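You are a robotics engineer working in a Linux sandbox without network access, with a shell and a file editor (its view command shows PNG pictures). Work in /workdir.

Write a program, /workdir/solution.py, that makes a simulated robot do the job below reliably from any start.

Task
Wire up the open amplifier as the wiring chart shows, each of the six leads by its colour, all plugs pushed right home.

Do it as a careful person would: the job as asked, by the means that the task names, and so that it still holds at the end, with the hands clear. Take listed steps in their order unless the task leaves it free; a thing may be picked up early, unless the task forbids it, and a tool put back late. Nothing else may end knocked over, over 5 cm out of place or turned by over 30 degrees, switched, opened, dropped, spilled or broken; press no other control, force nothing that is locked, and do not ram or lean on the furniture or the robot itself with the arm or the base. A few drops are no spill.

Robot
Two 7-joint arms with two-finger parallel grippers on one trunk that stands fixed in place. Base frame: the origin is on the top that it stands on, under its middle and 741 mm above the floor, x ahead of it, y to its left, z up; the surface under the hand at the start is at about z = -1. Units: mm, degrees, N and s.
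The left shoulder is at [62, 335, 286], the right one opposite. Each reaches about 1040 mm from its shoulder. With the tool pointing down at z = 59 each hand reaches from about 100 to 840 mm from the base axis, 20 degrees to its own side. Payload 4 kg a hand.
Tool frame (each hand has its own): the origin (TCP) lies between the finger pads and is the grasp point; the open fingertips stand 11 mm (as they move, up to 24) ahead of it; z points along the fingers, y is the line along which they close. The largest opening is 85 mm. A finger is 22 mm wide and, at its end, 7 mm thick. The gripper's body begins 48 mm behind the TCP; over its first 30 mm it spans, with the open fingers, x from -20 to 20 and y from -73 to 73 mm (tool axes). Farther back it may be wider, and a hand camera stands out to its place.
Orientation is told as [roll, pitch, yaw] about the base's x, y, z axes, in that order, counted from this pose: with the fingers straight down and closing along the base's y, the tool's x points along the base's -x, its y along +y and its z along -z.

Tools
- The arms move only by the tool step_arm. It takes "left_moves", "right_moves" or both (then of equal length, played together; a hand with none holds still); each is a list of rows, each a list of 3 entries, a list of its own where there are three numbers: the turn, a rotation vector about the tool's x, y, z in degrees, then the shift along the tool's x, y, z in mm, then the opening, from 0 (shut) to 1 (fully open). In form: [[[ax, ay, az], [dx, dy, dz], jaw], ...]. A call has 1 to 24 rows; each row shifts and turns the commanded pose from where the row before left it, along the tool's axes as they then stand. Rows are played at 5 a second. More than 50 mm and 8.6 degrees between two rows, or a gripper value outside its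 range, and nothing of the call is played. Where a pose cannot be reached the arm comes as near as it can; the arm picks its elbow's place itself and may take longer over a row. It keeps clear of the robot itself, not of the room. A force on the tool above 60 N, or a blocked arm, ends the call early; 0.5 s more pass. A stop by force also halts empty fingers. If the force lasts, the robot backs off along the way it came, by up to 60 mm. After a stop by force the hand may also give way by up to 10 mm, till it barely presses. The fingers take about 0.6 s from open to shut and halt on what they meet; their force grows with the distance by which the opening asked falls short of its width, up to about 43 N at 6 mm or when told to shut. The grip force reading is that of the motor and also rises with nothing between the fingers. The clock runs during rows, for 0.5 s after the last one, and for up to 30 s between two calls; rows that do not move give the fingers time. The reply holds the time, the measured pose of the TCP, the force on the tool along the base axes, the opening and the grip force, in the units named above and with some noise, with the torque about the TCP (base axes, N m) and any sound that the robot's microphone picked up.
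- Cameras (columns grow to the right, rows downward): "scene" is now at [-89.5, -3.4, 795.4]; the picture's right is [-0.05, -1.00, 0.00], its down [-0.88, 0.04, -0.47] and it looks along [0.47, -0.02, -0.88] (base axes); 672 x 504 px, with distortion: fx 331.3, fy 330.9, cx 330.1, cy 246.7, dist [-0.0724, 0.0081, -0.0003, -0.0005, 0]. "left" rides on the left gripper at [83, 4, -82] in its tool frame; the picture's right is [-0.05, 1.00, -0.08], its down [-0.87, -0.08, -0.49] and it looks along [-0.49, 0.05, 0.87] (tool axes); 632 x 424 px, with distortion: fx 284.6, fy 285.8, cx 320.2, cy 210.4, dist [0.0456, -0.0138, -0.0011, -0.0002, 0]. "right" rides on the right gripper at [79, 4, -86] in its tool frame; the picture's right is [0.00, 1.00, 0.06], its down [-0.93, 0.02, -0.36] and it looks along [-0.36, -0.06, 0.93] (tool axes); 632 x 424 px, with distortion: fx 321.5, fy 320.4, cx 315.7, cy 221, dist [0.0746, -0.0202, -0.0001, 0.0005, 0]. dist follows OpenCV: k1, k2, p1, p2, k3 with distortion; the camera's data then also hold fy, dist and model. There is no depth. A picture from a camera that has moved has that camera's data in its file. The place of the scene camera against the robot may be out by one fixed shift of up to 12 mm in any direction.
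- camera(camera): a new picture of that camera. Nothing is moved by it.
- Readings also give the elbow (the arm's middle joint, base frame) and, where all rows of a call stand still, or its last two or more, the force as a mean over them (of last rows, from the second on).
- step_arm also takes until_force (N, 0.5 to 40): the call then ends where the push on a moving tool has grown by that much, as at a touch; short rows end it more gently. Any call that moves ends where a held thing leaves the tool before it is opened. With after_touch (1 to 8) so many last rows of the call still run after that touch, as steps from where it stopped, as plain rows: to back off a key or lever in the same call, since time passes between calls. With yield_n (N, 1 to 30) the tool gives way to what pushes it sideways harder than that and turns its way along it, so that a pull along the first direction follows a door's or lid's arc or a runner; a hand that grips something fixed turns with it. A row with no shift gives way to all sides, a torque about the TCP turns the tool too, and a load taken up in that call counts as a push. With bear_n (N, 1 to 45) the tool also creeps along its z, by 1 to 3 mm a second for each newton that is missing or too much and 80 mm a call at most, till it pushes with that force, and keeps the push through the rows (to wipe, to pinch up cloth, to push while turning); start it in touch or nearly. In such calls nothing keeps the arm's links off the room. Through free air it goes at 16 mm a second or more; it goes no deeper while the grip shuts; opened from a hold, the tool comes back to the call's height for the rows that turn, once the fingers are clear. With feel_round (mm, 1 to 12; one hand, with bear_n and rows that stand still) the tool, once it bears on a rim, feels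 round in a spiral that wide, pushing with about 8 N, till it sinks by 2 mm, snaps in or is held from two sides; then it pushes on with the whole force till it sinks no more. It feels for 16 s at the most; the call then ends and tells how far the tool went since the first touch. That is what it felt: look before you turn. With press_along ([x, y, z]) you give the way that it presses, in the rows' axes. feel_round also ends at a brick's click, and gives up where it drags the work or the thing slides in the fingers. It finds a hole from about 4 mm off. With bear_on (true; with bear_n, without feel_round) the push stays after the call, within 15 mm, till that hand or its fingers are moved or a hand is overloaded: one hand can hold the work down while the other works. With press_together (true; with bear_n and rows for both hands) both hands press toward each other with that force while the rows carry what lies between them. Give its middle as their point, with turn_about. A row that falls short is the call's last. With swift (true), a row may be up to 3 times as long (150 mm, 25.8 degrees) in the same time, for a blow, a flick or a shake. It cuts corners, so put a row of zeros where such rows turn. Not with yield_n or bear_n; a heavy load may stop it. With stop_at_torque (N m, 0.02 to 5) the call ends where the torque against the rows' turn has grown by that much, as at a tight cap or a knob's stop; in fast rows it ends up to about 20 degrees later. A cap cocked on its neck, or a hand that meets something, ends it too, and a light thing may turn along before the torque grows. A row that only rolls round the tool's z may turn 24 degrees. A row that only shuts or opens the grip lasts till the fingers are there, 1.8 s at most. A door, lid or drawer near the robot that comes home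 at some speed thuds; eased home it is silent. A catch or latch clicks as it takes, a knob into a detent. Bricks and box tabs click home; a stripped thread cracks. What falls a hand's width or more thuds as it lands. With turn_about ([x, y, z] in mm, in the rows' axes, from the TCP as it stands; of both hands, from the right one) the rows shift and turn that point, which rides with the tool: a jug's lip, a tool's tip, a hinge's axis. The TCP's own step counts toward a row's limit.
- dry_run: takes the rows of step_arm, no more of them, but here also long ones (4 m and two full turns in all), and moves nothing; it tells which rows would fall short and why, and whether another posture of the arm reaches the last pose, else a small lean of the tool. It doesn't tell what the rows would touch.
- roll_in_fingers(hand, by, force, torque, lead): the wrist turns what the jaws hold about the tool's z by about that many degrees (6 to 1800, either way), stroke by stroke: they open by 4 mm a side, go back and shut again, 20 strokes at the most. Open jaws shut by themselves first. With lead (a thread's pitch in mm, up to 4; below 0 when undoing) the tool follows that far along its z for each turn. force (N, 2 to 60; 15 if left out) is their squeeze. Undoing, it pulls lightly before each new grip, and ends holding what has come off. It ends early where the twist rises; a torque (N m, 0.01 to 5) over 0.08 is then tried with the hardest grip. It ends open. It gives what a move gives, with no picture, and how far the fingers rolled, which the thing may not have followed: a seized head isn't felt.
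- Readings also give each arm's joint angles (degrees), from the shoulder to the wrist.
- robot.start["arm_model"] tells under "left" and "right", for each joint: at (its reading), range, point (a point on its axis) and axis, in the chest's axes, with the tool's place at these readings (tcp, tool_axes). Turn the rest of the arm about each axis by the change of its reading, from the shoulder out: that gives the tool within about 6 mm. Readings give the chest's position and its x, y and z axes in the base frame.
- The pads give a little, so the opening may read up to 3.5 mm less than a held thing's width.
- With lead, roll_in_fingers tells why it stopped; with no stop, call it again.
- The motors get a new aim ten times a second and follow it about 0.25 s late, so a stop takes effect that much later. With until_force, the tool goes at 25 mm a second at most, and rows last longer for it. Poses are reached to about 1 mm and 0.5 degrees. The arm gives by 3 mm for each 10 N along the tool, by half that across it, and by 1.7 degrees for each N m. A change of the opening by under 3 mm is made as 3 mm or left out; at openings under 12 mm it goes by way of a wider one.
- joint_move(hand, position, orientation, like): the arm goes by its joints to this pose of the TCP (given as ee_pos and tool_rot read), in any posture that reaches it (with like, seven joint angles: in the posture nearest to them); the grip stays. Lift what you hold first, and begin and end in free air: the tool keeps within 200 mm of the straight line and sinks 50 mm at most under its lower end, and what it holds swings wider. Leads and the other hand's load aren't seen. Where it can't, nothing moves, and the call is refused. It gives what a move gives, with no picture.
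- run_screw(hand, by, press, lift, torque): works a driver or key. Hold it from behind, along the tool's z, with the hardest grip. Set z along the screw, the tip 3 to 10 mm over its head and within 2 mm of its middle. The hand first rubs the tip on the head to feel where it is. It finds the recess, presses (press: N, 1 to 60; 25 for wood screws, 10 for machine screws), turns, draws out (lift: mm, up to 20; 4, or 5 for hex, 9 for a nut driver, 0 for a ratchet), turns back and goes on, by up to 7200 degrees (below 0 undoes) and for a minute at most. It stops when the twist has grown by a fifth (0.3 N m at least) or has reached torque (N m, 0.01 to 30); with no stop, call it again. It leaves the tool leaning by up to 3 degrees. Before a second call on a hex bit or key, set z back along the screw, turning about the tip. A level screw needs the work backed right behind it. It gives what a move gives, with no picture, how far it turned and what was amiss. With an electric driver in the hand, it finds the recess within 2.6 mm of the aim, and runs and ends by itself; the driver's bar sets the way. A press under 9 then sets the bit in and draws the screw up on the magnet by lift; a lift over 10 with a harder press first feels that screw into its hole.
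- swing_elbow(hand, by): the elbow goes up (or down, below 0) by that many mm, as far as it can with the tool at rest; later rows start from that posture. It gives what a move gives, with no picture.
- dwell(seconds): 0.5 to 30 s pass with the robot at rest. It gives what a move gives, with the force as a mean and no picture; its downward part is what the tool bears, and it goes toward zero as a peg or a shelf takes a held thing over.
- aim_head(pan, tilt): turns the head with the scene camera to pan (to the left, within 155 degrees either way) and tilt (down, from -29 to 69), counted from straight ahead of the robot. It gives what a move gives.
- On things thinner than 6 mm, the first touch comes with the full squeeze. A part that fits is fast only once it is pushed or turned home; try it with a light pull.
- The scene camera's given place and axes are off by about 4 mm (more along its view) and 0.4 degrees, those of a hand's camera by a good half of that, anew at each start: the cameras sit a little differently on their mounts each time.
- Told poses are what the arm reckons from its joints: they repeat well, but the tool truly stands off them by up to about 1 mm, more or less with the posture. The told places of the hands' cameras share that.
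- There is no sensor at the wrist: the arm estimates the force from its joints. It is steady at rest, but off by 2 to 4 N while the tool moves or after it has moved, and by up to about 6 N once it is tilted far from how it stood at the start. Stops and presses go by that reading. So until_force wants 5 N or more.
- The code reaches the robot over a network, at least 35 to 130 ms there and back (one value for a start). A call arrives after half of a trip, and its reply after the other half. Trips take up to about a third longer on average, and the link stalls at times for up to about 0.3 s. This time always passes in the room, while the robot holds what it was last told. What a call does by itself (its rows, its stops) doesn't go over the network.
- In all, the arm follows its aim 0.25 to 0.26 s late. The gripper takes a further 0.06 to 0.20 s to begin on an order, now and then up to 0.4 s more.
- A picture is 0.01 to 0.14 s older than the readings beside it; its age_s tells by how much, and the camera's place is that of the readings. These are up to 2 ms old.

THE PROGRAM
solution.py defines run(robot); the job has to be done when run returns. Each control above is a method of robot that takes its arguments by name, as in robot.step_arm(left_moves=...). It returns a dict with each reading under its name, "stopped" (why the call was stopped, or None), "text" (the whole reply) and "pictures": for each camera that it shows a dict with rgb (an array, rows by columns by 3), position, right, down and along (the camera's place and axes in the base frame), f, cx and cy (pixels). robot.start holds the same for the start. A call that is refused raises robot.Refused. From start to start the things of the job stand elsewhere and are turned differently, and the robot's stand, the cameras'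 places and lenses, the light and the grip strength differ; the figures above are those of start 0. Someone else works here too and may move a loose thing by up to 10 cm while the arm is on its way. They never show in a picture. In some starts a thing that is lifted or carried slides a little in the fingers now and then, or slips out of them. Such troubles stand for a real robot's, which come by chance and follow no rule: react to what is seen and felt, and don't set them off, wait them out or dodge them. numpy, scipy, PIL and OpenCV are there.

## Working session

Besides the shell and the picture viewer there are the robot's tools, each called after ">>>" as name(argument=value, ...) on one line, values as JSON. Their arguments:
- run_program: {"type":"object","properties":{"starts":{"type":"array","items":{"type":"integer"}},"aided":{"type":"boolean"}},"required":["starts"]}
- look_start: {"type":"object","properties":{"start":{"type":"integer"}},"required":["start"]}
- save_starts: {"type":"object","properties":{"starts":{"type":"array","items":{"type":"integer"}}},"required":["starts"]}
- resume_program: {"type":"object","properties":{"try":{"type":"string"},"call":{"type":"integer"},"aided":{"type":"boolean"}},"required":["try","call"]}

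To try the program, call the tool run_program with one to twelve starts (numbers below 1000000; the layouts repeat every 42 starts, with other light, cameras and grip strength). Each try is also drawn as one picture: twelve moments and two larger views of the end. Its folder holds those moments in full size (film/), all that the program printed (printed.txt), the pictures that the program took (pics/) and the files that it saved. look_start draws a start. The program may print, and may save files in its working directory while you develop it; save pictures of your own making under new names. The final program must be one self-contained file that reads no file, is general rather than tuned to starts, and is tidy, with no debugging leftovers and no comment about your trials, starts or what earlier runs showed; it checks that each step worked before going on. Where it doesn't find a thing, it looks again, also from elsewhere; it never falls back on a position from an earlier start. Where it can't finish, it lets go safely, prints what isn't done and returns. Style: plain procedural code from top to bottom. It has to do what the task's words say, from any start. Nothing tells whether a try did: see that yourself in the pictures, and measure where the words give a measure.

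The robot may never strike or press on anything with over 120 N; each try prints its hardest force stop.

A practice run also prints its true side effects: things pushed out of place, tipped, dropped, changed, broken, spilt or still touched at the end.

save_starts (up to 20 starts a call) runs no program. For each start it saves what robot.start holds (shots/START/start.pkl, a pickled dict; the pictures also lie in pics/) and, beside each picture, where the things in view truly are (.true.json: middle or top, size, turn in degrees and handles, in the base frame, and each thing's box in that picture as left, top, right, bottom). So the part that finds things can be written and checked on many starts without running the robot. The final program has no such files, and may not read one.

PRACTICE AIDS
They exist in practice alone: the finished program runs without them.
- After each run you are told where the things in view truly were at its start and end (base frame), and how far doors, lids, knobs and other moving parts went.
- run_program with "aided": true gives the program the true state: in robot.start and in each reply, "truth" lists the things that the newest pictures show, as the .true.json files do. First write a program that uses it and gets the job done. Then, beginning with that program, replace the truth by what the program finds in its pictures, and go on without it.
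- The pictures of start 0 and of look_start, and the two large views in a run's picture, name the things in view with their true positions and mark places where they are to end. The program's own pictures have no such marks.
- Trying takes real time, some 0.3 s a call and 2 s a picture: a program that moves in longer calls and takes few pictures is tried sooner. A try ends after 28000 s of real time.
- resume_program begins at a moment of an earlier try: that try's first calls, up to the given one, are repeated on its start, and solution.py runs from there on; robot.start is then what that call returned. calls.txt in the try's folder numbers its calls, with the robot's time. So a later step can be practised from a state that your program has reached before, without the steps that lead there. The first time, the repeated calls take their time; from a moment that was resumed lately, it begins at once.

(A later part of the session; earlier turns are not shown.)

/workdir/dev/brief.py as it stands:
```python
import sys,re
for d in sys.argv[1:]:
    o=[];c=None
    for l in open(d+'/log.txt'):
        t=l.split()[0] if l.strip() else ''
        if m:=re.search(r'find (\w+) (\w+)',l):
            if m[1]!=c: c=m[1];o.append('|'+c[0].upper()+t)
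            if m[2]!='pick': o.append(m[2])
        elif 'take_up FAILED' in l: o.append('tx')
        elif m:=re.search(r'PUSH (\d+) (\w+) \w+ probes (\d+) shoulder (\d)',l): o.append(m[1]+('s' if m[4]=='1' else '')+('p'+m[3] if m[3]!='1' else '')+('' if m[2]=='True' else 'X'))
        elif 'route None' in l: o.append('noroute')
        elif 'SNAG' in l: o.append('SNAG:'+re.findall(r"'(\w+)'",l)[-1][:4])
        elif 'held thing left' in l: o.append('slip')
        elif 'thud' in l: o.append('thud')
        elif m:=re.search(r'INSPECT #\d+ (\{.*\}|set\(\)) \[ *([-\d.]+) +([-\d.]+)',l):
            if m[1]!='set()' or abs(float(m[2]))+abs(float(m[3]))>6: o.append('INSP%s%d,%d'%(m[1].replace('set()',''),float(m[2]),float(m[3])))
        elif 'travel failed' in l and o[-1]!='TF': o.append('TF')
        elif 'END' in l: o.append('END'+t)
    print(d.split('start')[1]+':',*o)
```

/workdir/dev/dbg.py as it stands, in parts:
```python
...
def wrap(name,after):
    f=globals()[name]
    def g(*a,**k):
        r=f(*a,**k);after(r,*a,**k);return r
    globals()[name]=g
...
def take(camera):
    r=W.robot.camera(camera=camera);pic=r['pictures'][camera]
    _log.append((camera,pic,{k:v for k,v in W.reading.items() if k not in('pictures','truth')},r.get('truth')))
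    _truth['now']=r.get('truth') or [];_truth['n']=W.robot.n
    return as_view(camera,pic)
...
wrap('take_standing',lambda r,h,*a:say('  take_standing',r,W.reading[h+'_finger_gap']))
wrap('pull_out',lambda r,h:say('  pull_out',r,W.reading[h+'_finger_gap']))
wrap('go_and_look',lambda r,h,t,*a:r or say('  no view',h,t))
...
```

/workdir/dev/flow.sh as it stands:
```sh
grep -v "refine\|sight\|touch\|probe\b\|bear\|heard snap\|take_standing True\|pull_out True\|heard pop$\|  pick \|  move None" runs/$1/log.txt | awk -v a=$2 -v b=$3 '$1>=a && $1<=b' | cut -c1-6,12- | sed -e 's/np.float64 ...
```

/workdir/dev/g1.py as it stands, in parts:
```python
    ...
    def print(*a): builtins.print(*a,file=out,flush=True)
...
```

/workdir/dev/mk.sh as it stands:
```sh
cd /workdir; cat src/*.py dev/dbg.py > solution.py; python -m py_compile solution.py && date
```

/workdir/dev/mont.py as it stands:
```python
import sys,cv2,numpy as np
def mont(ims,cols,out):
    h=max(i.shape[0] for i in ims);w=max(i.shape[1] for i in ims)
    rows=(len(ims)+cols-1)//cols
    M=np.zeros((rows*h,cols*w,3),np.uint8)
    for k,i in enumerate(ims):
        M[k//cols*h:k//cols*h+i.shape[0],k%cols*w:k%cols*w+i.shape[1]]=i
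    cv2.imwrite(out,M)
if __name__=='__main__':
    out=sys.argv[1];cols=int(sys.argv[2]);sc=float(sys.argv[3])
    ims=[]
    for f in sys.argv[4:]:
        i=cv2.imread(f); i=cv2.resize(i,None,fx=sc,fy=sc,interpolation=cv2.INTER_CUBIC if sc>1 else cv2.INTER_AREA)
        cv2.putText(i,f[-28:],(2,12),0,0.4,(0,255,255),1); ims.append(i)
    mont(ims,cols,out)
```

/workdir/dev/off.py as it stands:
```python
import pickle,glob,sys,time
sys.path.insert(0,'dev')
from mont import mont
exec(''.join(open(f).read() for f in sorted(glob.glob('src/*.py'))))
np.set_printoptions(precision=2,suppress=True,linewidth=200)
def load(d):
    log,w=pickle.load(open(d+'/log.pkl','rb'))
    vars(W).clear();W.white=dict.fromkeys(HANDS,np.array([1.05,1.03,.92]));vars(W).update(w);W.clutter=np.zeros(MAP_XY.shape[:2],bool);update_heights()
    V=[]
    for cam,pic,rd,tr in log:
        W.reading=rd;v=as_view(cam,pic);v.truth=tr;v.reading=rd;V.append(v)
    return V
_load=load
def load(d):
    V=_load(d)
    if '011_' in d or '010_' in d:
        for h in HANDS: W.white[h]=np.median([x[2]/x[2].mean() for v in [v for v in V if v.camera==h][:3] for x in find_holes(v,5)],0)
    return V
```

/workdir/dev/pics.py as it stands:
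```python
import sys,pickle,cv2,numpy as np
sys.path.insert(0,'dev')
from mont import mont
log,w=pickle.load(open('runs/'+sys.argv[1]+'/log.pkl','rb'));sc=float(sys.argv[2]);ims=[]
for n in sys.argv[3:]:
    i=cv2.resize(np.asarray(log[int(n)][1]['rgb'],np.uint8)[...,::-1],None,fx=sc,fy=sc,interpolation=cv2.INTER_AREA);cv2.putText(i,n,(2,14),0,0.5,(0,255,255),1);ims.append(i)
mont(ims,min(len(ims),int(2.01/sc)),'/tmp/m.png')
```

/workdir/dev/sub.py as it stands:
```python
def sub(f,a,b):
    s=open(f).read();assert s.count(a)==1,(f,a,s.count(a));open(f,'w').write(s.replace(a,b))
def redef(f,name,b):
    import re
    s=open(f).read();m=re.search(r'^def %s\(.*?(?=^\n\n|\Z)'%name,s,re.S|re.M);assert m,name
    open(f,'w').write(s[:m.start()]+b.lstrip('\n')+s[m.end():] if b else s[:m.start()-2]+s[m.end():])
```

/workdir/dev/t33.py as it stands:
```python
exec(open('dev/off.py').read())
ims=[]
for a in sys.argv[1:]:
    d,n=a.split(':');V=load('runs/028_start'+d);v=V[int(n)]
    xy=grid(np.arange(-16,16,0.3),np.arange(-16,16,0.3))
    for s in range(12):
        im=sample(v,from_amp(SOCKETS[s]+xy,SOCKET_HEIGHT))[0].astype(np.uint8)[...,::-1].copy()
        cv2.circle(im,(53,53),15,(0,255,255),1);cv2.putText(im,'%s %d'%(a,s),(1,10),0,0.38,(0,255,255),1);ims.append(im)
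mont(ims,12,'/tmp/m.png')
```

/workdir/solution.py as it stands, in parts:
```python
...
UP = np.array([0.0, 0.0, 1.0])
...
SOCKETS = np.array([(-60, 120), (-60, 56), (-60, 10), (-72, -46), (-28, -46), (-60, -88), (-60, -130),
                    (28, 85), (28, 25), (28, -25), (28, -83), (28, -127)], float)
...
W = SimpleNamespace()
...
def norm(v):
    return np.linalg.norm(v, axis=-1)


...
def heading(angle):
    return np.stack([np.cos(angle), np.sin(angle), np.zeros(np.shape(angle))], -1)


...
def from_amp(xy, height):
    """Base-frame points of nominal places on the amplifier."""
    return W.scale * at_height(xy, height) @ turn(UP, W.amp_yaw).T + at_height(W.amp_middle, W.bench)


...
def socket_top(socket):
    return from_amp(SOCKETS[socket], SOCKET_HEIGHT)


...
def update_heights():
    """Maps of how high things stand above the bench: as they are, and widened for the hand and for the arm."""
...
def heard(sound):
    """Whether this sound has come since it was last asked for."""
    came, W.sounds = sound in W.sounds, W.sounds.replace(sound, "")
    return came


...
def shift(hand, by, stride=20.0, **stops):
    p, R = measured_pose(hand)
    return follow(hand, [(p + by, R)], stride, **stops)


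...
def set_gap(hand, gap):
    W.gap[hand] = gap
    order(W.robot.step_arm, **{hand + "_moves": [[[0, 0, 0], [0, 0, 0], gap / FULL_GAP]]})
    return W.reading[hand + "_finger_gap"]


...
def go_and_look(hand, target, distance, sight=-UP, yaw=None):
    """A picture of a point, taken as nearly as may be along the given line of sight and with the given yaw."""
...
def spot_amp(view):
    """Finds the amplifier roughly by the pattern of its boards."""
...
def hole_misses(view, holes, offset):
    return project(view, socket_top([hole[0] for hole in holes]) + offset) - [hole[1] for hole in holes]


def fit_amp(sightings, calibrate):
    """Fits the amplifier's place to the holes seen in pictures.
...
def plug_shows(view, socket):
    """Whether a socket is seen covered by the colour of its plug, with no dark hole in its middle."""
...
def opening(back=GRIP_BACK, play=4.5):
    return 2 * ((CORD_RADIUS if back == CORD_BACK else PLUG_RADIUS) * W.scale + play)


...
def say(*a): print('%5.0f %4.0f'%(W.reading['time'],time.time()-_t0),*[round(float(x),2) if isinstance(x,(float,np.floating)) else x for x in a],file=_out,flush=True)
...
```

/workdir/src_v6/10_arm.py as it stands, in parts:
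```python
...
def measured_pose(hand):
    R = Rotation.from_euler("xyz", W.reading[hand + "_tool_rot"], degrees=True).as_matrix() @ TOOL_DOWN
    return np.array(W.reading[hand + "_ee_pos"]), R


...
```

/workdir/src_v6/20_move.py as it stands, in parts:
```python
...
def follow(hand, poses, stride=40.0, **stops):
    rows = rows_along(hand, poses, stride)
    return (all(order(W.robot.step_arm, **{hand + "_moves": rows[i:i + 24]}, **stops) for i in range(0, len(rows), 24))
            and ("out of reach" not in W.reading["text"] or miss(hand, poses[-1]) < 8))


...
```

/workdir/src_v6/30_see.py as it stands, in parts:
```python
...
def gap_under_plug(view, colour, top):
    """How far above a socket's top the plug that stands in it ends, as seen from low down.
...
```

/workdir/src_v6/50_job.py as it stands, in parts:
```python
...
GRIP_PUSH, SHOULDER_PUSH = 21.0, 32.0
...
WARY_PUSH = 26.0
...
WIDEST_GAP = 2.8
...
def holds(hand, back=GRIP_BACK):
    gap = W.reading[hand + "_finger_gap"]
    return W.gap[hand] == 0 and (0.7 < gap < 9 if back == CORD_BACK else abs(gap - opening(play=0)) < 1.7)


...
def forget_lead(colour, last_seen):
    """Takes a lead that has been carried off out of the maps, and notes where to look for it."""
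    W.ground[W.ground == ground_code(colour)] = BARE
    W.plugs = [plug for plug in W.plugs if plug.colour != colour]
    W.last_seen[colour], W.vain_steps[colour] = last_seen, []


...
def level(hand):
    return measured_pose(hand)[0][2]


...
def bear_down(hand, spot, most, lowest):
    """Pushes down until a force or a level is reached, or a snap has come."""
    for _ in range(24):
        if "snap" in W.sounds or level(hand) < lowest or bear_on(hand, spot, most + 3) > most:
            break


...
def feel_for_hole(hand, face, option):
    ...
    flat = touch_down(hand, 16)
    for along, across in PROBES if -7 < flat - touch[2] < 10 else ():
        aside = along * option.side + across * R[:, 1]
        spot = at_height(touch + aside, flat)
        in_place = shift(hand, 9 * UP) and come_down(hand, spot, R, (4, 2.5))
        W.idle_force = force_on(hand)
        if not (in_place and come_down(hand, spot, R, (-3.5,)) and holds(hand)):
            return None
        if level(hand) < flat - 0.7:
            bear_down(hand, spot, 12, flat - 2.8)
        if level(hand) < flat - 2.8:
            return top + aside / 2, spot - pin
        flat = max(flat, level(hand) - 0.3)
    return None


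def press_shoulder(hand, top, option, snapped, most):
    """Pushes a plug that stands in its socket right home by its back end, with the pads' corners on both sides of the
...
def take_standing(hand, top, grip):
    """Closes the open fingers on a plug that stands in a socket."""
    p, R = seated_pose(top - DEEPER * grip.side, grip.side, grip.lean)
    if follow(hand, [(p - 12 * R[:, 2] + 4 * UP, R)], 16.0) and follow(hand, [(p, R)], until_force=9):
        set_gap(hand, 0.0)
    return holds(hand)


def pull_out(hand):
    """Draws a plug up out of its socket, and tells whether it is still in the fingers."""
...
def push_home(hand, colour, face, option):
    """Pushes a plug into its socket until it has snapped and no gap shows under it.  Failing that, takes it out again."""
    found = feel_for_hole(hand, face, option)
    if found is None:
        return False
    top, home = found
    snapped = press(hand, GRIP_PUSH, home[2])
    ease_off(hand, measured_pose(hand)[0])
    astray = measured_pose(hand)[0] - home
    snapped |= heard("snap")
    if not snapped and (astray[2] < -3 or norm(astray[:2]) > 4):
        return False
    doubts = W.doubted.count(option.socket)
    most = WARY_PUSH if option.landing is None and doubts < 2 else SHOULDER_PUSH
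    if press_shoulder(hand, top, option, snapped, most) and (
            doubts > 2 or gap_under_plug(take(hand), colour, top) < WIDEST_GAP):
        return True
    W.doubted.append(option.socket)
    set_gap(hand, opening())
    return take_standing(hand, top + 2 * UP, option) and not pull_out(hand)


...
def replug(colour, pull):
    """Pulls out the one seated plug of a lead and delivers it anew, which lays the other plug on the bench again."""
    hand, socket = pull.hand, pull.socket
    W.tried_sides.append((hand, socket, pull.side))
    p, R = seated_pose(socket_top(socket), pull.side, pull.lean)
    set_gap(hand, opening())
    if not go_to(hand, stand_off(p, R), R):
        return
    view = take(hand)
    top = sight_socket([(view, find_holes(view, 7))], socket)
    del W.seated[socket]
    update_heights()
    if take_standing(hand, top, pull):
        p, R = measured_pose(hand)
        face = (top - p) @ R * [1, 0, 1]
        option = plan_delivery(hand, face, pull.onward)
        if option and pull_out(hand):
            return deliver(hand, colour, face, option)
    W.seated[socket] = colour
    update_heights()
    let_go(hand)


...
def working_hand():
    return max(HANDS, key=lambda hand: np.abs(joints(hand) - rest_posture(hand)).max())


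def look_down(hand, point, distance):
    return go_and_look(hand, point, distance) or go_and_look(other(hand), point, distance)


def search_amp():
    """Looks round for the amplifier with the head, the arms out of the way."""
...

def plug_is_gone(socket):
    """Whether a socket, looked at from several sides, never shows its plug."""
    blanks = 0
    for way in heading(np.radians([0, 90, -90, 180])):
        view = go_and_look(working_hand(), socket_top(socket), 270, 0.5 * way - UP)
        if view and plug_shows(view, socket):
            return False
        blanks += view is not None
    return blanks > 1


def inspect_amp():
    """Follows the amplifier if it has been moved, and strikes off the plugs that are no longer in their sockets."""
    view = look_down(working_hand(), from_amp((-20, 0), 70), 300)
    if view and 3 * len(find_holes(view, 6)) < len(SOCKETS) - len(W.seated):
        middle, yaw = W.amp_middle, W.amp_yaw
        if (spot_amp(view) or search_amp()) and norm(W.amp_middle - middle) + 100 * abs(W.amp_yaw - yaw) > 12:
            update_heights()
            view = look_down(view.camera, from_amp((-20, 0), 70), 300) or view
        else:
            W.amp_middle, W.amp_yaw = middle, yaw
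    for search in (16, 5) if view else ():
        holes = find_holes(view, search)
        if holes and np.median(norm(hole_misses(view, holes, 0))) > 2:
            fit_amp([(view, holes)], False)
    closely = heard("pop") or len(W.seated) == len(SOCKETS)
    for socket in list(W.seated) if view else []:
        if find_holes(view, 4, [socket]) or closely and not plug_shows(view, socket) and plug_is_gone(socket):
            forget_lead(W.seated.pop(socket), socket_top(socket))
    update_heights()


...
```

```bash
cd /workdir; grep "study\|INSPECT\|travel" runs/029_start30/log.txt | cut -c1-170; sed -i "s/V=load('runs\/028_start'+d)/V=load(glob.glob('runs\/*_start'+d)[-1])/" dev/t33.py; N=$(grep -o "INSPECT #[0-9]*" runs/029_start30/log.txt | tail -1 | cut -d# -f2); python dev/t33.py 30:$N 30:114 30:115; sh dev/flow.sh 029_start27 1620 2400 165 | grep -v "finish\|GAP"
```

```text
   78   73 study True [365.3 102.8] 0.42 -0.07 1.074 [array([0.9, 0.1, 6.3]), array([0.8, 1.9, 2.7])] {'white': 2, 'yellow': 2, 'red': 4, 'green': 2, 'blue': 2, 'purple':
  984 1599   travel failed left [-104.9   13.9  141.9   83.   -79.5 -108.   -45.6] [ -35.   -8.    0.   76.    0.  106. -120.]
 1533 2172 INSPECT #108 set() [-6.3  5.2]
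 1623 find purple pick #114 ['[ 438 -221 5] h13 t0 s1.80','[ 396 -157 5] h33 t0 s1.80'] []
 1641 take_up [ 6.3 0 33.5] tip 1.27 None call 803
 1641 route sock 11 side 10 way (-120,241) [ 35 58 0 76 -30 82 -31] 8.7 rank 0/12
 1713 PUSH 11 True left probes 1 shoulder 1 lean 45 tip 1.27 call 845
 1741 INSPECT #121 set() [ 1.6 -0.6]
 1752 move ('left','[ 206 -143 6] h-92 t5 s1.80','back 12 lean 0 flip 1 cost 9.2',([ 230.2,-180.5,22.6]))
 1752 find purple move #123 ['[ 206 -143 6] h-92 t5 s1.80'] []
 1764 take_up [12.6 -0 18.5] tip 1.61 None call 870
 1775 heard thud
 1790 move ('left','[ 243 -143 5] h-82 t2 s1.80','back 12 lean -25 flip 1 cost 10.7',([ 317.2,-209.5,25 ]))
 1790 find purple pick #126 ['[ 243 -143 5] h-82 t2 s1.80'] []
 1810 closed 0 2.4 [1 0.1 1.6]
 1820 take_up FAILED tip 151.4 None call 896
 1845 INSPECT #130 set() [ 0.2 -0.2]
 1857 move ('left','[ 248 -160 5] h-79 t0 s1.80','back 12 lean 0 flip 1 cost 10.7',([ 275.6,-197.5,22.6]))
 1857 find purple move #132 ['[ 248 -160 5] h-79 t0 s1.80'] []
 1877 take_up [12.9 0 18.7] tip 1.63 None call 919
 1902 find purple pick #135 ['[ 282 -163 5] h-79 t0 s1.80'] []
 1922 take_up [ 9.4 0 31.6] tip 1.3 None call 941
 1922 dry left hand would fall short: row 17 (row 17: the arm would meet the robot's body; short by 25 mm and 10 degrees; another posture of the arm reaches the last
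 1922 dry left hand would fall short: row 18 (row 18: the arm would meet the robot's body; short by 26 mm and 10 degrees; another posture of the arm reaches the last
 1922 dry left hand would fall short: row 16,17,18 (row 16: the arm would meet the other arm; short by 7 mm and 4 degrees; another posture of the arm reaches the las
 1922 dry left hand would fall short: row 16,17,18 (row 16: the arm would meet the other arm; short by 18 mm and 9 degrees; another posture of the arm reaches the la
 1922 dry left hand would fall short: row 16 (row 16: the arm would meet the other arm; short by 8 mm and 4 degrees; another posture of the arm reaches the last pose
 1922 dry left hand would fall short: row 16,17,18 (row 16: the arm would meet the other arm; short by 16 mm and 8 degrees; another posture of the arm reaches the la
 1922 route None
 1960 INSPECT #139 set() [-0 0]
 1975 move ('left','[ 282 -163 5] h-78 t0 s1.80','back 12 lean 0 flip 1 cost 12.1',([ 284.1,-199.9,22.6]))
 1975 PULL ('right',11,(45),(18.88045971826251))
 1975 find purple move #142 ['[ 282 -163 5] h-78 t0 s1.80'] []
 1998 take_up [12.5 0 18.7] tip 1.65 None call 976
 2023 PULL ('right',11,(45),(17.38045971826251))
 2023 find purple pick #145 ['[ 291 -166 5] h-78 t0 s1.80'] []
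```

View /tmp/m.png

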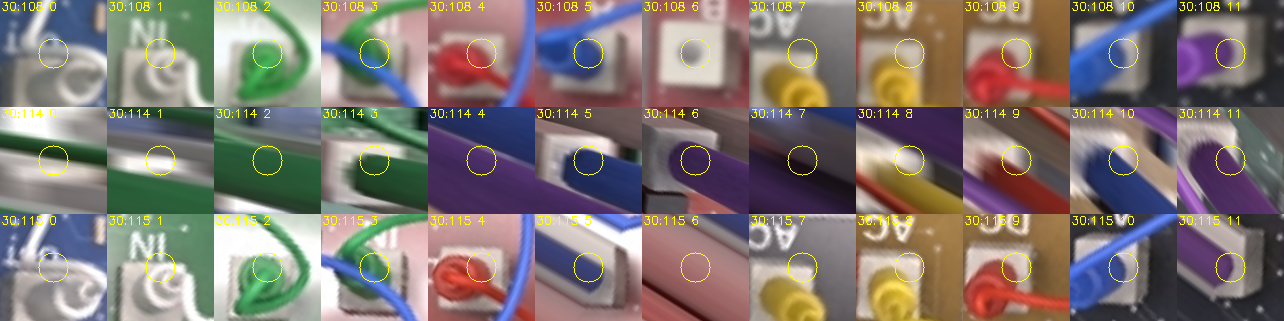

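```bash
cd /workdir; cat > /tmp/e.py <<'E'
exec(open('dev/sub.py').read())
J='src/50_job.py'
sub(J,'''        if level(hand) < flat - 0.7:
            bear_down(hand, spot, 12, flat - 2.8)
''','''        for sunk, force in ((0.7, 12), (1.6, 18)):
            if level(hand) < flat - sunk:
                bear_down(hand, spot, force, flat - 2.8)
''')
redef(J,'plug_is_gone','''
def sockets_seen(view):
    """How many sockets a picture shows where they are expected, empty or with their plugs."""
    return len(find_holes(view, 6)) + sum(plug_shows(view, socket) for socket in W.seated)


def follow_amp(view):
    """Finds the amplifier's place anew if a picture from above shows that it has moved.  Gives the latest picture."""
    places = [(W.amp_middle, W.amp_yaw)]
    if sockets_seen(view) < 6 and (spot_amp(view) or search_amp()):
        places.append((W.amp_middle, W.amp_yaw))
        update_heights()
        view = look_down(view.camera, from_amp((-20, 0), 70), 300) or view
    fits = []
    for place, searches in [(place, (16, 5)) for place in places] + [(places[0], ())]:
        W.amp_middle, W.amp_yaw = place
        for search in searches:
            holes = find_holes(view, search)
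            if holes and np.median(norm(hole_misses(view, holes, 0))) > 2:
                fit_amp([(view, holes)], False)
        fits.append((sockets_seen(view), W.amp_middle, W.amp_yaw))
    _, W.amp_middle, W.amp_yaw = max(fits, key=lambda fit: fit[0])
    update_heights()
    return view


def plug_is_gone(socket):
    """Whether a socket, looked at from several sides, never shows its plug."""
    blanks = 0
    for way in heading(np.radians([0, 90, -90, 180])):
        view = go_and_look(working_hand(), socket_top(socket) + 42 * UP, 250, 0.45 * way - UP)
        if view and plug_shows(view, socket):
            return False
        blanks += bool(view) and sockets_seen(view) > 5
    return blanks > 1
''')
redef(J,'inspect_amp','''
def inspect_amp():
    """Strikes off the plugs that are no longer in their sockets, looking closely after a pop and at the end."""
    view = look_down(working_hand(), from_amp((-20, 0), 70), 300)
    if view:
        view = follow_amp(view)
        closely = heard("pop") or len(W.seated) == len(SOCKETS)
        for socket in list(W.seated):
            if find_holes(view, 4, [socket]) or closely and not plug_shows(view, socket) and plug_is_gone(socket):
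                forget_lead(W.seated.pop(socket), socket_top(socket))
        update_heights()
''')
E
python /tmp/e.py; cat > dev/fault.py <<'E'

_ph2=push_home;_done=set()
def push_home(hand,c,face,o):
    r=_ph2(hand,c,face,o)
    if r and o.landing is None and c not in _done:
        _done.add(c);set_gap(hand,opening())
        if take_standing(hand,_truth['top'],o) and pull_out(hand): shift(hand,22*o.R[:,1]);say('FAULT',o.socket)
    return r
_fh=find_holes
def find_holes(v,s,so=None): return [] if so is not None else _fh(v,s)
def wiring_order(): return ['red','white']
E
sh dev/mk.sh; cat dev/fault.py >> solution.py; python - <<'E'
exec(open('dev/off.py').read())
import re,collections
C=collections.Counter()
for d in glob.glob('runs/029_*')+glob.glob('runs/028_*'):
    if not glob.glob(d+'/log.pkl'): continue
    V=load(d);W.seated={};col={s:c for c in W.wiring for s in W.wiring[c]}
    for l in open(d+'/log.txt'):
        if m:=re.search(r'study True \[ *(\S+) +(\S+) *\] (\S+)',l): W.amp_middle=np.array([float(m[1]),float(m[2])]);W.amp_yaw=np.radians(float(m[3]))
        if m:=re.search(r'find (\w+) pull',l): W.seated={s:c for s,c in W.seated.items() if c!=m[1]}
        if m:=re.search(r'GAP #(\d+)',l): g=int(m[1])
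        if (m:=re.search(r'PUSH (\d+) True',l)) and g+1<len(V):
            W.seated[int(m[1])]=col[int(m[1])];C[int(sockets_seen(V[g+1]))]+=1
print(sorted(C.items()))
E
```

```text
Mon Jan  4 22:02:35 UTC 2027
[(4, 2), (6, 3), (7, 17), (8, 36), (9, 70), (10, 58), (11, 43), (12, 36)]
```

>>> run_program(starts=[43,46,50,53], aided=true)

```text
start 43: the program ran to its end; ended at 1485 s after 807 calls; force stops 0; side effects: none; picture: runs/030_start43/film.png
truly, at the start (base frame, mm): yellow lead middle [149.0, 197.0, -1.0]; yellow plug middle [151.0, 111.0, 3.0], turned 69.0 degrees; yellow plug middle [245.0, 175.0, 3.0], turned -120.0 degrees; red lead middle [255.0, -382.0, -1.0]; red plug middle [215.0, -304.0, 3.0], turned 3.0 degrees; red plug middle [278.0, -315.0, 3.0], turned -163.0 degrees; white lead middle [366.0, 278.0, -1.0]; white plug middle [370.0, 200.0, 3.0], turned 27.0 degrees; white plug middle [440.0, 222.0, 3.0], turned -139.0 degrees; green lead middle [383.0, -305.0, -1.0]; green plug middle [312.0, -285.0, 3.0], turned -158.0 degrees; green plug middle [323.0, -240.0, 3.0], turned 60.0 degrees; blue lead middle [543.0, 324.0, -1.0]; blue plug middle [476.0, 262.0, 3.0], turned -36.0 degrees; blue plug middle [581.0, 246.0, 3.0], turned -168.0 degrees; purple lead middle [497.0, -329.0, -1.0]
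truly, at the end (base frame, mm): yellow lead middle [149.0, 197.0, -1.0]; yellow plug middle [151.0, 111.0, 3.0], turned 69.0 degrees; yellow plug middle [245.0, 175.0, 3.0], turned -120.0 degrees; red lead middle [350.0, -72.0, 104.0]; red plug middle [401.0, -43.0, 56.0], turned -134.0 degrees; red plug middle [341.0, -67.0, 56.0], turned -142.0 degrees; white lead middle [280.0, 93.0, 109.0]; white plug middle [304.0, 42.0, 54.0], turned -79.0 degrees; white plug middle [303.0, 111.0, 53.0], turned -22.0 degrees; green lead middle [383.0, -305.0, -1.0]; green plug middle [312.0, -285.0, 3.0], turned -158.0 degrees; green plug middle [323.0, -240.0, 3.0], turned 60.0 degrees; blue lead middle [543.0, 324.0, -1.0]; blue plug middle [476.0, 262.0, 3.0], turned -36.0 degrees; blue plug middle [581.0, 246.0, 3.0], turned -168.0 degrees; purple lead middle [497.0, -329.0, -1.0]
Not done: the yellow lead is not plugged into MAINS AC.
Not done: the yellow lead is not plugged into SUPPLY AC.
Not done: the green lead is not plugged into TONE OUT.
Not done: the green lead is not plugged into POWER IN.
Not done: the blue lead is not plugged into POWER A.
Not done: the blue lead is not plugged into SPEAKERS A.
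Not done: the purple lead is not plugged into POWER B.
Not done: the purple lead is not plugged into SPEAKERS B.

start 46: the program ran to its end; ended at 617 s after 327 calls; force stops 0; side effects: none; picture: runs/030_start46/film.png
truly, at the start (base frame, mm): yellow lead middle [206.0, 319.0, -1.0]; yellow plug middle [124.0, 261.0, 3.0], turned -44.0 degrees; yellow plug middle [225.0, 251.0, 3.0], turned 133.0 degrees; red lead middle [143.0, -186.0, -1.0]; red plug middle [85.0, -126.0, 3.0], turned 173.0 degrees; red plug middle [177.0, -106.0, 3.0], turned 57.0 degrees; white lead middle [391.0, 288.0, -1.0]; white plug middle [344.0, 237.0, 3.0], turned 151.0 degrees; white plug middle [376.0, 203.0, 3.0], turned 0.0 degrees; green lead middle [337.0, -259.0, -1.0]; green plug middle [292.0, -203.0, 3.0], turned 111.0 degrees; green plug middle [346.0, -168.0, 3.0], turned 28.0 degrees; blue lead middle [446.0, 324.0, 1.0]; blue plug middle [417.0, 235.0, 3.0], turned -12.0 degrees; blue plug middle [510.0, 277.0, 3.0], turned 21.0 degrees; purple lead middle [428.0, -286.0, -1.0]
truly, at the end (base frame, mm): yellow lead middle [206.0, 319.0, -1.0]; yellow plug middle [124.0, 261.0, 3.0], turned -44.0 degrees; yellow plug middle [225.0, 251.0, 3.0], turned 133.0 degrees; red lead middle [326.0, -35.0, 58.0]; red plug middle [341.0, -41.0, 46.0], turned 44.0 degrees; red plug middle [302.0, -76.0, 49.0], turned -161.0 degrees; white lead middle [272.0, -9.0, 63.0]; white plug middle [234.0, 69.0, 47.0], turned -9.0 degrees; white plug middle [328.0, -85.0, 30.0], turned -83.0 degrees; green lead middle [335.0, -282.0, -1.0]; green plug middle [296.0, -215.0, 3.0], turned -179.0 degrees; green plug middle [354.0, -198.0, 3.0], turned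 151.0 degrees; blue lead middle [442.0, 324.0, -1.0]; blue plug middle [416.0, 236.0, 3.0], turned 5.0 degrees; blue plug middle [509.0, 276.0, 3.0], turned -170.0 degrees; purple lead middle [428.0, -286.0, -1.0]
Not done: the yellow lead is not plugged into MAINS AC.
Not done: the yellow lead is not plugged into SUPPLY AC.
Not done: the green lead is not plugged into TONE OUT.
Not done: the green lead is not plugged into POWER IN.
Not done: the blue lead is not plugged into POWER A.
Not done: the blue lead is not plugged into SPEAKERS A.
Not done: the purple lead is not plugged into POWER B.
Not done: the purple lead is not plugged into SPEAKERS B.

start 50: the program ran to its end; ended at 1052 s after 584 calls; force stops 0; side effects: none; picture: runs/030_start50/film.png
truly, at the start (base frame, mm): yellow lead middle [78.0, 662.0, 0.0]; yellow plug middle [58.0, 590.0, 4.0], turned 15.0 degrees; yellow plug middle [132.0, 589.0, 4.0], turned -147.0 degrees; red lead middle [165.0, 137.0, 0.0]; red plug middle [124.0, 215.0, 4.0], turned -175.0 degrees; red plug middle [229.0, 204.0, 4.0], turned -29.0 degrees; white lead middle [346.0, 768.0, 0.0]; white plug middle [299.0, 720.0, 4.0], turned -24.0 degrees; white plug middle [322.0, 679.0, 4.0], turned 156.0 degrees; green lead middle [349.0, 102.0, 1.0]; green plug middle [283.0, 154.0, 4.0], turned 55.0 degrees; green plug middle [322.0, 176.0, 4.0], turned 23.0 degrees; blue lead middle [453.0, 781.0, 0.0]; blue plug middle [416.0, 750.0, 4.0], turned -173.0 degrees; blue plug middle [444.0, 681.0, 4.0], turned 152.0 degrees; purple lead middle [390.0, 110.0, 2.0]
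truly, at the end (base frame, mm): yellow lead middle [78.0, 662.0, 0.0]; yellow plug middle [58.0, 590.0, 4.0], turned 15.0 degrees; yellow plug middle [132.0, 589.0, 4.0], turned -148.0 degrees; red lead middle [283.0, 371.0, 106.0]; red plug middle [275.0, 378.0, 57.0], turned -147.0 degrees; red plug middle [335.0, 400.0, 58.0], turned -30.0 degrees; white lead middle [220.0, 531.0, 99.0]; white plug middle [238.0, 556.0, 54.0], turned -124.0 degrees; white plug middle [239.0, 487.0, 54.0], turned 56.0 degrees; green lead middle [349.0, 102.0, 1.0]; green plug middle [283.0, 154.0, 4.0], turned 55.0 degrees; green plug middle [322.0, 176.0, 4.0], turned 23.0 degrees; blue lead middle [453.0, 781.0, 0.0]; blue plug middle [416.0, 750.0, 4.0], turned -173.0 degrees; blue plug middle [444.0, 681.0, 4.0], turned 152.0 degrees; purple lead middle [390.0, 110.0, 2.0]
Not done: the yellow lead is not plugged into MAINS AC.
Not done: the yellow lead is not plugged into SUPPLY AC.
Not done: the green lead is not plugged into TONE OUT.
Not done: the green lead is not plugged into POWER IN.
Not done: the blue lead is not plugged into POWER A.
Not done: the blue lead is not plugged into SPEAKERS A.
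Not done: the purple lead is not plugged into POWER B.
Not done: the purple lead is not plugged into SPEAKERS B.

start 53: the program ran to its end; ended at 1258 s after 683 calls; force stops 0; side effects: none; picture: runs/030_start53/film.png
truly, at the start (base frame, mm): yellow lead middle [354.0, 396.0, -7.0]; yellow plug middle [303.0, 339.0, -4.0], turned -39.0 degrees; yellow plug middle [364.0, 318.0, -4.0], turned -172.0 degrees; red lead middle [229.0, -214.0, -7.0]; red plug middle [185.0, -126.0, -4.0], turned -174.0 degrees; red plug middle [301.0, -167.0, -4.0], turned -11.0 degrees; white lead middle [405.0, 376.0, -7.0]; white plug middle [390.0, 293.0, -4.0], turned 6.0 degrees; white plug middle [438.0, 309.0, -4.0], turned -158.0 degrees; green lead middle [357.0, -242.0, -7.0]; green plug middle [358.0, -163.0, -4.0], turned 150.0 degrees; green plug middle [397.0, -173.0, -4.0], turned -5.0 degrees; blue lead middle [515.0, 335.0, -7.0]; blue plug middle [571.0, 268.0, -4.0], turned 76.0 degrees; blue plug middle [564.0, 313.0, -4.0], turned 13.0 degrees; purple lead middle [383.0, -302.0, -6.0]
truly, at the end (base frame, mm): yellow lead middle [354.0, 396.0, -7.0]; yellow plug middle [303.0, 339.0, -4.0], turned -39.0 degrees; yellow plug middle [364.0, 318.0, -4.0], turned -173.0 degrees; red lead middle [318.0, 80.0, 80.0]; red plug middle [380.0, 75.0, 42.0], turned 149.0 degrees; red plug middle [326.0, 59.0, 42.0], turned 84.0 degrees; white lead middle [295.0, 163.0, 57.0]; white plug middle [310.0, 218.0, 40.0], turned 13.0 degrees; white plug middle [305.0, 157.0, 40.0], turned 7.0 degrees; green lead middle [357.0, -242.0, -7.0]; green plug middle [358.0, -163.0, -4.0], turned 150.0 degrees; green plug middle [397.0,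 -173.0, -4.0], turned -5.0 degrees; blue lead middle [515.0, 335.0, -7.0]; blue plug middle [571.0, 268.0, -4.0], turned 76.0 degrees; blue plug middle [564.0, 313.0, -4.0], turned 13.0 degrees; purple lead middle [383.0, -302.0, -6.0]
Not done: the yellow lead is not plugged into MAINS AC.
Not done: the yellow lead is not plugged into SUPPLY AC.
Not done: the green lead is not plugged into TONE OUT.
Not done: the green lead is not plugged into POWER IN.
Not done: the blue lead is not plugged into POWER A.
Not done: the blue lead is not plugged into SPEAKERS A.
Not done: the purple lead is not plugged into POWER B.
Not done: the purple lead is not plugged into SPEAKERS B.
```

```bash
cd /workdir; python dev/brief.py runs/030_*; grep -h "FAULT\|GONE\|AMP MO\|no view" runs/030_*/log.txt | cut -c1-6,12-100 | sed 's/  */ /g' | paste - - - - ; sh dev/flow.sh 030_start46 300 700 150 | grep -v "finish\|route\|take_up"; python dev/t33.py 46:26 46:27 46:28 46:29 46:30 46:31
```

```text
43: |R115 4s 9 INSP{9}0,0 pull 4s pull 4s move 9 |W764 move 1 0 INSP{0}0,0 pull 0sp8X 0sp4 1 END1485
46: |R124 move 4 9 |W413 0 1s thud INSP-20,-45 END617
50: |R113 4s pull 4s move pull 4s 9sp2 INSP-9,-13 |W633 0 1 INSP{1}0,0 pull 1 0 END1052
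53: |R103 4 9 INSP{9}0,0 pull 4 9s |W547 0sp3 1 INSP{1}0,0 pull INSP-2,22 0 move tx move SNAG:move pull 0p2 1s END1258
 331 FAULT 9	 356 GONE? 9 True #31	 356 no view left [400.7 -42.7 4. ]	 356 no view right [400.7 -42.7 4. ]
 356 no view left [400.7 -42.7 4. ]	 356 no view right [400.7 -42.7 4. ]	 1029 FAULT 0	 1056 GONE? 0 True #78
 1056 no view right [303.1 110.8 4. ]	 1056 no view left [303.1 110.8 4. ]	 1056 no view right [303.1 110.8 4. ]	 1056 no view left [303.1 110.8 4. ]
 389 FAULT 9	 590 FAULT 1	 42 no view right [ 92.9 351.6 29.8]	 242 no view right [ 92. 351.3 5.1]
 242 no view left [ 92. 351.3 5.1]	 599 AMP MOVED [-11. -12. 0.] step_arm ['plug_in', 'deliver', 'push_home', 'shift', 'follo	 600 FAULT 9	 830 FAULT 1
 849 GONE? 0 False #65	 860 GONE? 1 True #69	 860 no view left [238.3 487.1 5.1]	 860 no view right [238.3 487.1 5.1]
 860 no view left [238.3 487.1 5.1]	 860 no view right [238.3 487.1 5.1]	 863 no view right [ 78.8 348.9 5.1]	 863 no view left [ 78.8 348.9 5.1]
 292 FAULT 9	 315 GONE? 9 True #30	 315 no view right [388.6 53.1 -3.4]	 315 no view left [388.6 53.1 -3.4]
 315 no view right [388.6 53.1 -3.4]	 315 no view left [388.6 53.1 -3.4]	 743 FAULT 1	 768 GONE? 1 True #64
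 768 no view right [314.2 137.5 -3.4]	 768 no view left [314.2 137.5 -3.4]	 768 no view right [314.2 137.5 -3.4]	 768 no view left [314.2 137.5 -3.4]
 816 AMP MOVED [ 3. -5. 12.] step_arm ['replug', 'pull_out', 'shift', 'follow'] call 441	 818 AMP MOVED [ -8. 26. -12.] step_arm ['wire_lead', 'replug', 'deliver', 'feel_along', 'f	 1038 AMP MOVED [-4. -2. 0.] step_arm ['run', 'wire_lead', 'move_plug', 'feel_along', 'follo	
 314 find red pick #26 ['[179 8 3] h-141 t0 s1.80'] [([178,7,3],90),([310,-25,49],1)]
 365 felt [[0.5,0.1,-3.7]]
 381 GAP #30 -0 ([363,-7,49],3) 11.27
 381 PUSH 9 True left probes 1 shoulder 0 lean 35 tip 1.74 call 178
 389 FAULT 9
 413 find white pick #33 ['[376 205 3] h-102 t0 s1.79','[346 240 3] h-110 t0 s1.75'] [([344,237,3],90),([376,203,3],90)]
 495 GAP #37 0 ([285,134,47],0) 8.93
 495 PUSH 0 True left probes 1 shoulder 0 lean 55 tip 1.1 call 239
 517 find white pick #40 ['[158 171 4] h-170 t5 s1.69'] [([285,134,47],0),([159,171,3],90)]
 583 GAP #44 0 ([282,73,47],1) 8.64
 583 PUSH 1 True right probes 1 shoulder 1 lean 40 tip 2.26 call 310
 590 FAULT 1
 598 heard thud
 607 INSPECT #46 set() [-20.6 -45.2]
 617 END {4: 'red',9: 'red',0: 'white',1: 'white'}
```

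View /tmp/m.png

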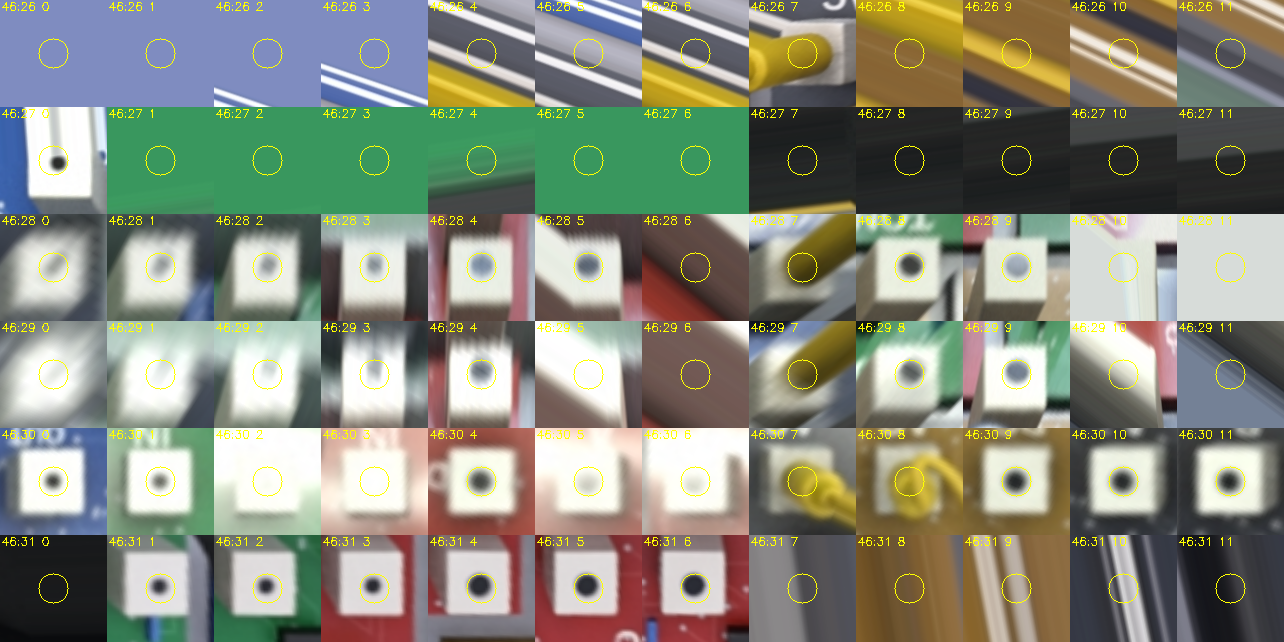

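```bash
cd /workdir; awk '$1>=381 && $1<=412 || $1>=583' runs/030_start46/log.txt | grep -v "finish\|  pick" | cut -c1-130; grep -c pop runs/030_*/log.txt; awk '$1>=590 && $1<=612' runs/030_start50/log.txt | grep -v "finish\|  pick" | cut -c1-130;  awk '$1>=808 && $1<=822' runs/030_start53/log.txt | grep -v "finish\|  pick" | cut -c1-130; python dev/pics.py 030_start46 0.66 31 45 46
```

```text
  381  482     GAP #30 -0.0 ([363.0, -7.0, 49.0], 3) 11.27
  381  482   PUSH 9 True left probes 1 shoulder 0 lean 35.0 tip 1.74 err (array([-0.8, -0.6,  8. ]), 4, 3) call 178
  385  492   take_standing True 12.4
  385  497   heard pop
  388  497   pull_out True 12.0
  389  501 FAULT 9
  583  844     GAP #44 0.0 ([282.0, 73.0, 47.0], 1) 8.64
  583  844   PUSH 1 True right probes 1 shoulder 1 lean 40.0 tip 2.26 err (array([-2.1, -0.6, 10. ]), 5, 1) call 310
  587  849   take_standing True 12.4
  587  854   heard pop
  589  854   pull_out True 12.4
  590  856 FAULT 1
  598  878   heard thud
  607  885 INSPECT #46 set() [-20.6 -45.2]
  617  891 END {4: 'red', 9: 'red', 0: 'white', 1: 'white'}
runs/030_start43/log.txt:5
runs/030_start46/log.txt:2
runs/030_start50/log.txt:4
runs/030_start53/log.txt:5
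  592  822   take_standing True 13.9
  594  831   STOP step_arm stopped in row 8 (right hand): the arm was blocked; the commanded pose is now the measured one
  599  834   pull_out True 13.9
  599  836   AMP MOVED [-11. -12.   0.] step_arm ['plug_in', 'deliver', 'push_home', 'shift', 'follow'] call 328
  600  836 FAULT 9
  812 1087     sight #68 [ 1.  -0.1  1. ] [2, 3, 6, 8]
  816 1089   take_standing True 12.0
  816 1090   route sock 0 side -10 way (-168, 225) [20. 47.  0. 99. -6. 69. -6.] 2.5 rank 0/25
  816 1096   AMP MOVED [ 3. -5. 12.] step_arm ['replug', 'pull_out', 'shift', 'follow'] call 441
  818 1096   pull_out True 12.0
  818 1105    felt [[1.6, 1.6, 0.0]]
  818 1105   AMP MOVED [ -8.  26. -12.] step_arm ['wire_lead', 'replug', 'deliver', 'feel_along', 'follow'] call 442
  818 1105   heard pop
```

View /tmp/m.png

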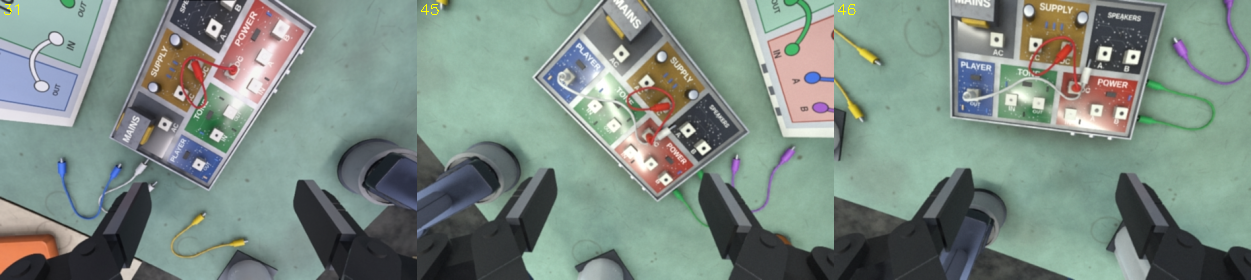

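```bash
cd /workdir; cat > /tmp/e.py <<'E'
exec(open('dev/sub.py').read())
J='src/50_job.py'
redef(J,'pull_out','''
def pull_out(hand, snapped):
    """Draws a plug up out of its socket, gently and then with a tug, and tells whether it has come out in the fingers.
    One that has snapped in comes out with a pop; until then the amplifier hangs on it, and has to be set down again."""
    (p, R), pops = measured_pose(hand), W.sounds.count("pop")
    for rise, stride in ((24, 3.0), (30, 15.0), (36, 36.0)):
        for _ in range(3):
            if level(hand) < p[2] + 18:
                follow(hand, [(p + rise * UP, R)], stride)
        if not snapped or W.sounds.count("pop") > pops or not holds(hand):
            return holds(hand)
        follow(hand, [(p + 2 * UP, R)], 3.0)
    return False
''')
sub(J,'''    doubts = W.doubted.count(option.socket)
    most = WARY_PUSH if option.landing is None and doubts < 2 else SHOULDER_PUSH
    if press_shoulder(hand, top, option, snapped, most) and (
            doubts > 2 or gap_under_plug(take(hand), colour, top) < WIDEST_GAP):
        return True
''','''    doubts, pops = W.doubted.count(option.socket), W.sounds.count("pop")
    most = WARY_PUSH if option.landing is None and doubts < 2 else SHOULDER_PUSH
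    snapped = press_shoulder(hand, top, option, snapped, most)
    if snapped and W.sounds.count("pop") == pops and (doubts > 2 or gap_under_plug(take(hand), colour, top) < WIDEST_GAP):
        return True
''')
sub(J,'not pull_out(hand)','not pull_out(hand, snapped)')
sub(J,'if option and pull_out(hand):','if option and pull_out(hand, True):')
sub(J,'''            if find_holes(view, 4, [socket]) or closely and not plug_shows(view, socket) and plug_is_gone(socket):
''','''            # From straight above, glare can make an empty socket look like a white plug.
            doubtful = closely and (W.seated[socket] == "white" or not plug_shows(view, socket))
            if find_holes(view, 4, [socket]) or doubtful and plug_is_gone(socket):
''')
sub('dev/dbg.py',"wrap('pull_out',lambda r,h:","wrap('pull_out',lambda r,h,s:")
E
python /tmp/e.py; sh dev/mk.sh; grep -h -B3 "pull_out" runs/02[689]_*/log.txt runs/030*/log.txt | grep -v "^--\|sight\|route\|finish\|bear\|GAP\|PUSH" | cut -c12-60 | sed 's/[-0-9.]\+//g; s/  */ /g' | tr '\n' ' ' | sed 's/take_standing/\n/g' | sort | uniq -c
```

```text
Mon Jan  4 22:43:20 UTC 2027
      1  True   AMP MOVED [ ] step_arm ['push_home', 'pu  pull_out True   touch [ ] ([,   
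      1  True   AMP MOVED [ ] step_arm ['replug', 'pu  pull_out True   
      1  True   STOP step_arm stopped in row (right hand): th  pull_out True   
      1  True   heard pop  pull_out True  
     40  True   heard pop  pull_out True   
      3  True   heard pop  pull_out True   touch [ ] ([, ,  
      1  True   heard pop  pull_out True   touch [ ] ([, ,   
      9  True   pull_out True   
      1  True   pull_out True   STOP step_arm stopped in row (right hand): th  
      1  True   pull_out True   touch [ ] ([,   
      1  True   pull_out True   touch [ ] ([, ,  
      1  True   pull_out True   touch [ ] ([, ,   
      1  touch [ ] ([,   
```

```bash
cd /workdir; python dev/brief.py runs/028_* runs/029_* | tr '|' '\n' | grep "^[BP]" | sed 's/^\(.\)[0-9]*/\1/; s/END.*//; s/\([0-9]\)s/\1/g; s/p[2-4]//g; s/ *$//' | sort | uniq -c | sort -k2,2 -k1,1nr | paste - - -; for s in 23:1083:1330 27:1256:1480 28:1130:1380; do IFS=: read a b c <<< $s; sh dev/flow.sh 029_start$a $b $c 130 | grep "route\|find\|PULL\|move"; grep study runs/029_start$a/log.txt | cut -c12-55; done
```

```text
      9 B 5 10	      5 B 5 move 10	      2 B 5 pull 10 5
      1 B 5 SNAG:deli move 10	      1 B 5 move tx move tx pull 10 5	      1 B 5p11X 5p11X 10 pull 5p11X move
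      1 B move 5 10	      1 B move 5 move move 10	      1 B move 5 pull 10 5
      1 B slip 5 10	      1 B thud 5 10	     11 P 11 6
      2 P 6 11	      2 P move 11 6	      1 P 11 INSP-6,5 6
      1 P 11 move 6	      1 P 11 move thud tx move noroute move	      1 P 11 noroute 6
      1 P 6 move tx move move move move move 11	      1 P move 6 11	      1 P move 6 slip 11
      1 P slip 6X 6 11p11X move slip 11		
 1083 find blue pick #73 ['[296 225 4] h-126 t0 s1.80','[443 227 4] h-88 t0 s1.69'] []
 1101 route sock 5 side -19 way (-167,234) [ 55 55 -0 75 -20 80 -27] 9.8 rank 0/7
 1222 PULL ('right',5,(45),(26.88914102509957))
 1222 find blue pull #81 ['[ 73 -79 4] h-138 t0 s1.80'] []
 1253 route sock 10 side -59 way (-108,234) [ 6 43 -0 124 -56 51 -15] 8.9 rank 0/17
study True [271.6  -2.8] -1.96 -2.07 0.978 [
 1256 find blue pick #91 ['[431 353 5] h-142 t0 s1.80','[480 317 5] h-118 t0 s1.80'] []
 1280 route sock 5 side -19 way (-131,241) [ 50 49 -0 90 -17 73 -20] 8 rank 0/9
 1400 PULL ('right',5,(45),(25.981686073685637))
 1400 find blue pull #98 ['[ 97 -65 5] h-121 t0 s1.80'] []
 1426 route sock 10 side -59 way (-108,241) [ 19 44 -0 119 -64 51 -22] 8.5 rank 0/18
study True [280.2  84.8] -1.85 -1.75 1.004 [
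 1143 route sock 5 side -19 way (-156,245) [ 51 61 0 70 -21 90 -23] 8.9 rank 0/8
 1277 PULL ('right',5,(45),(26.14273909944277))
 1277 find blue pull #88 ['[ 82 -81 2] h-136 t0 s1.80'] []
 1305 route sock 10 side -59 way (-108,245) [ 11 43 -0 121 -58 52 -19] 8.4 rank 0/19
study True [276.   31.8] 1.26 -4.24 1.024 [a
```

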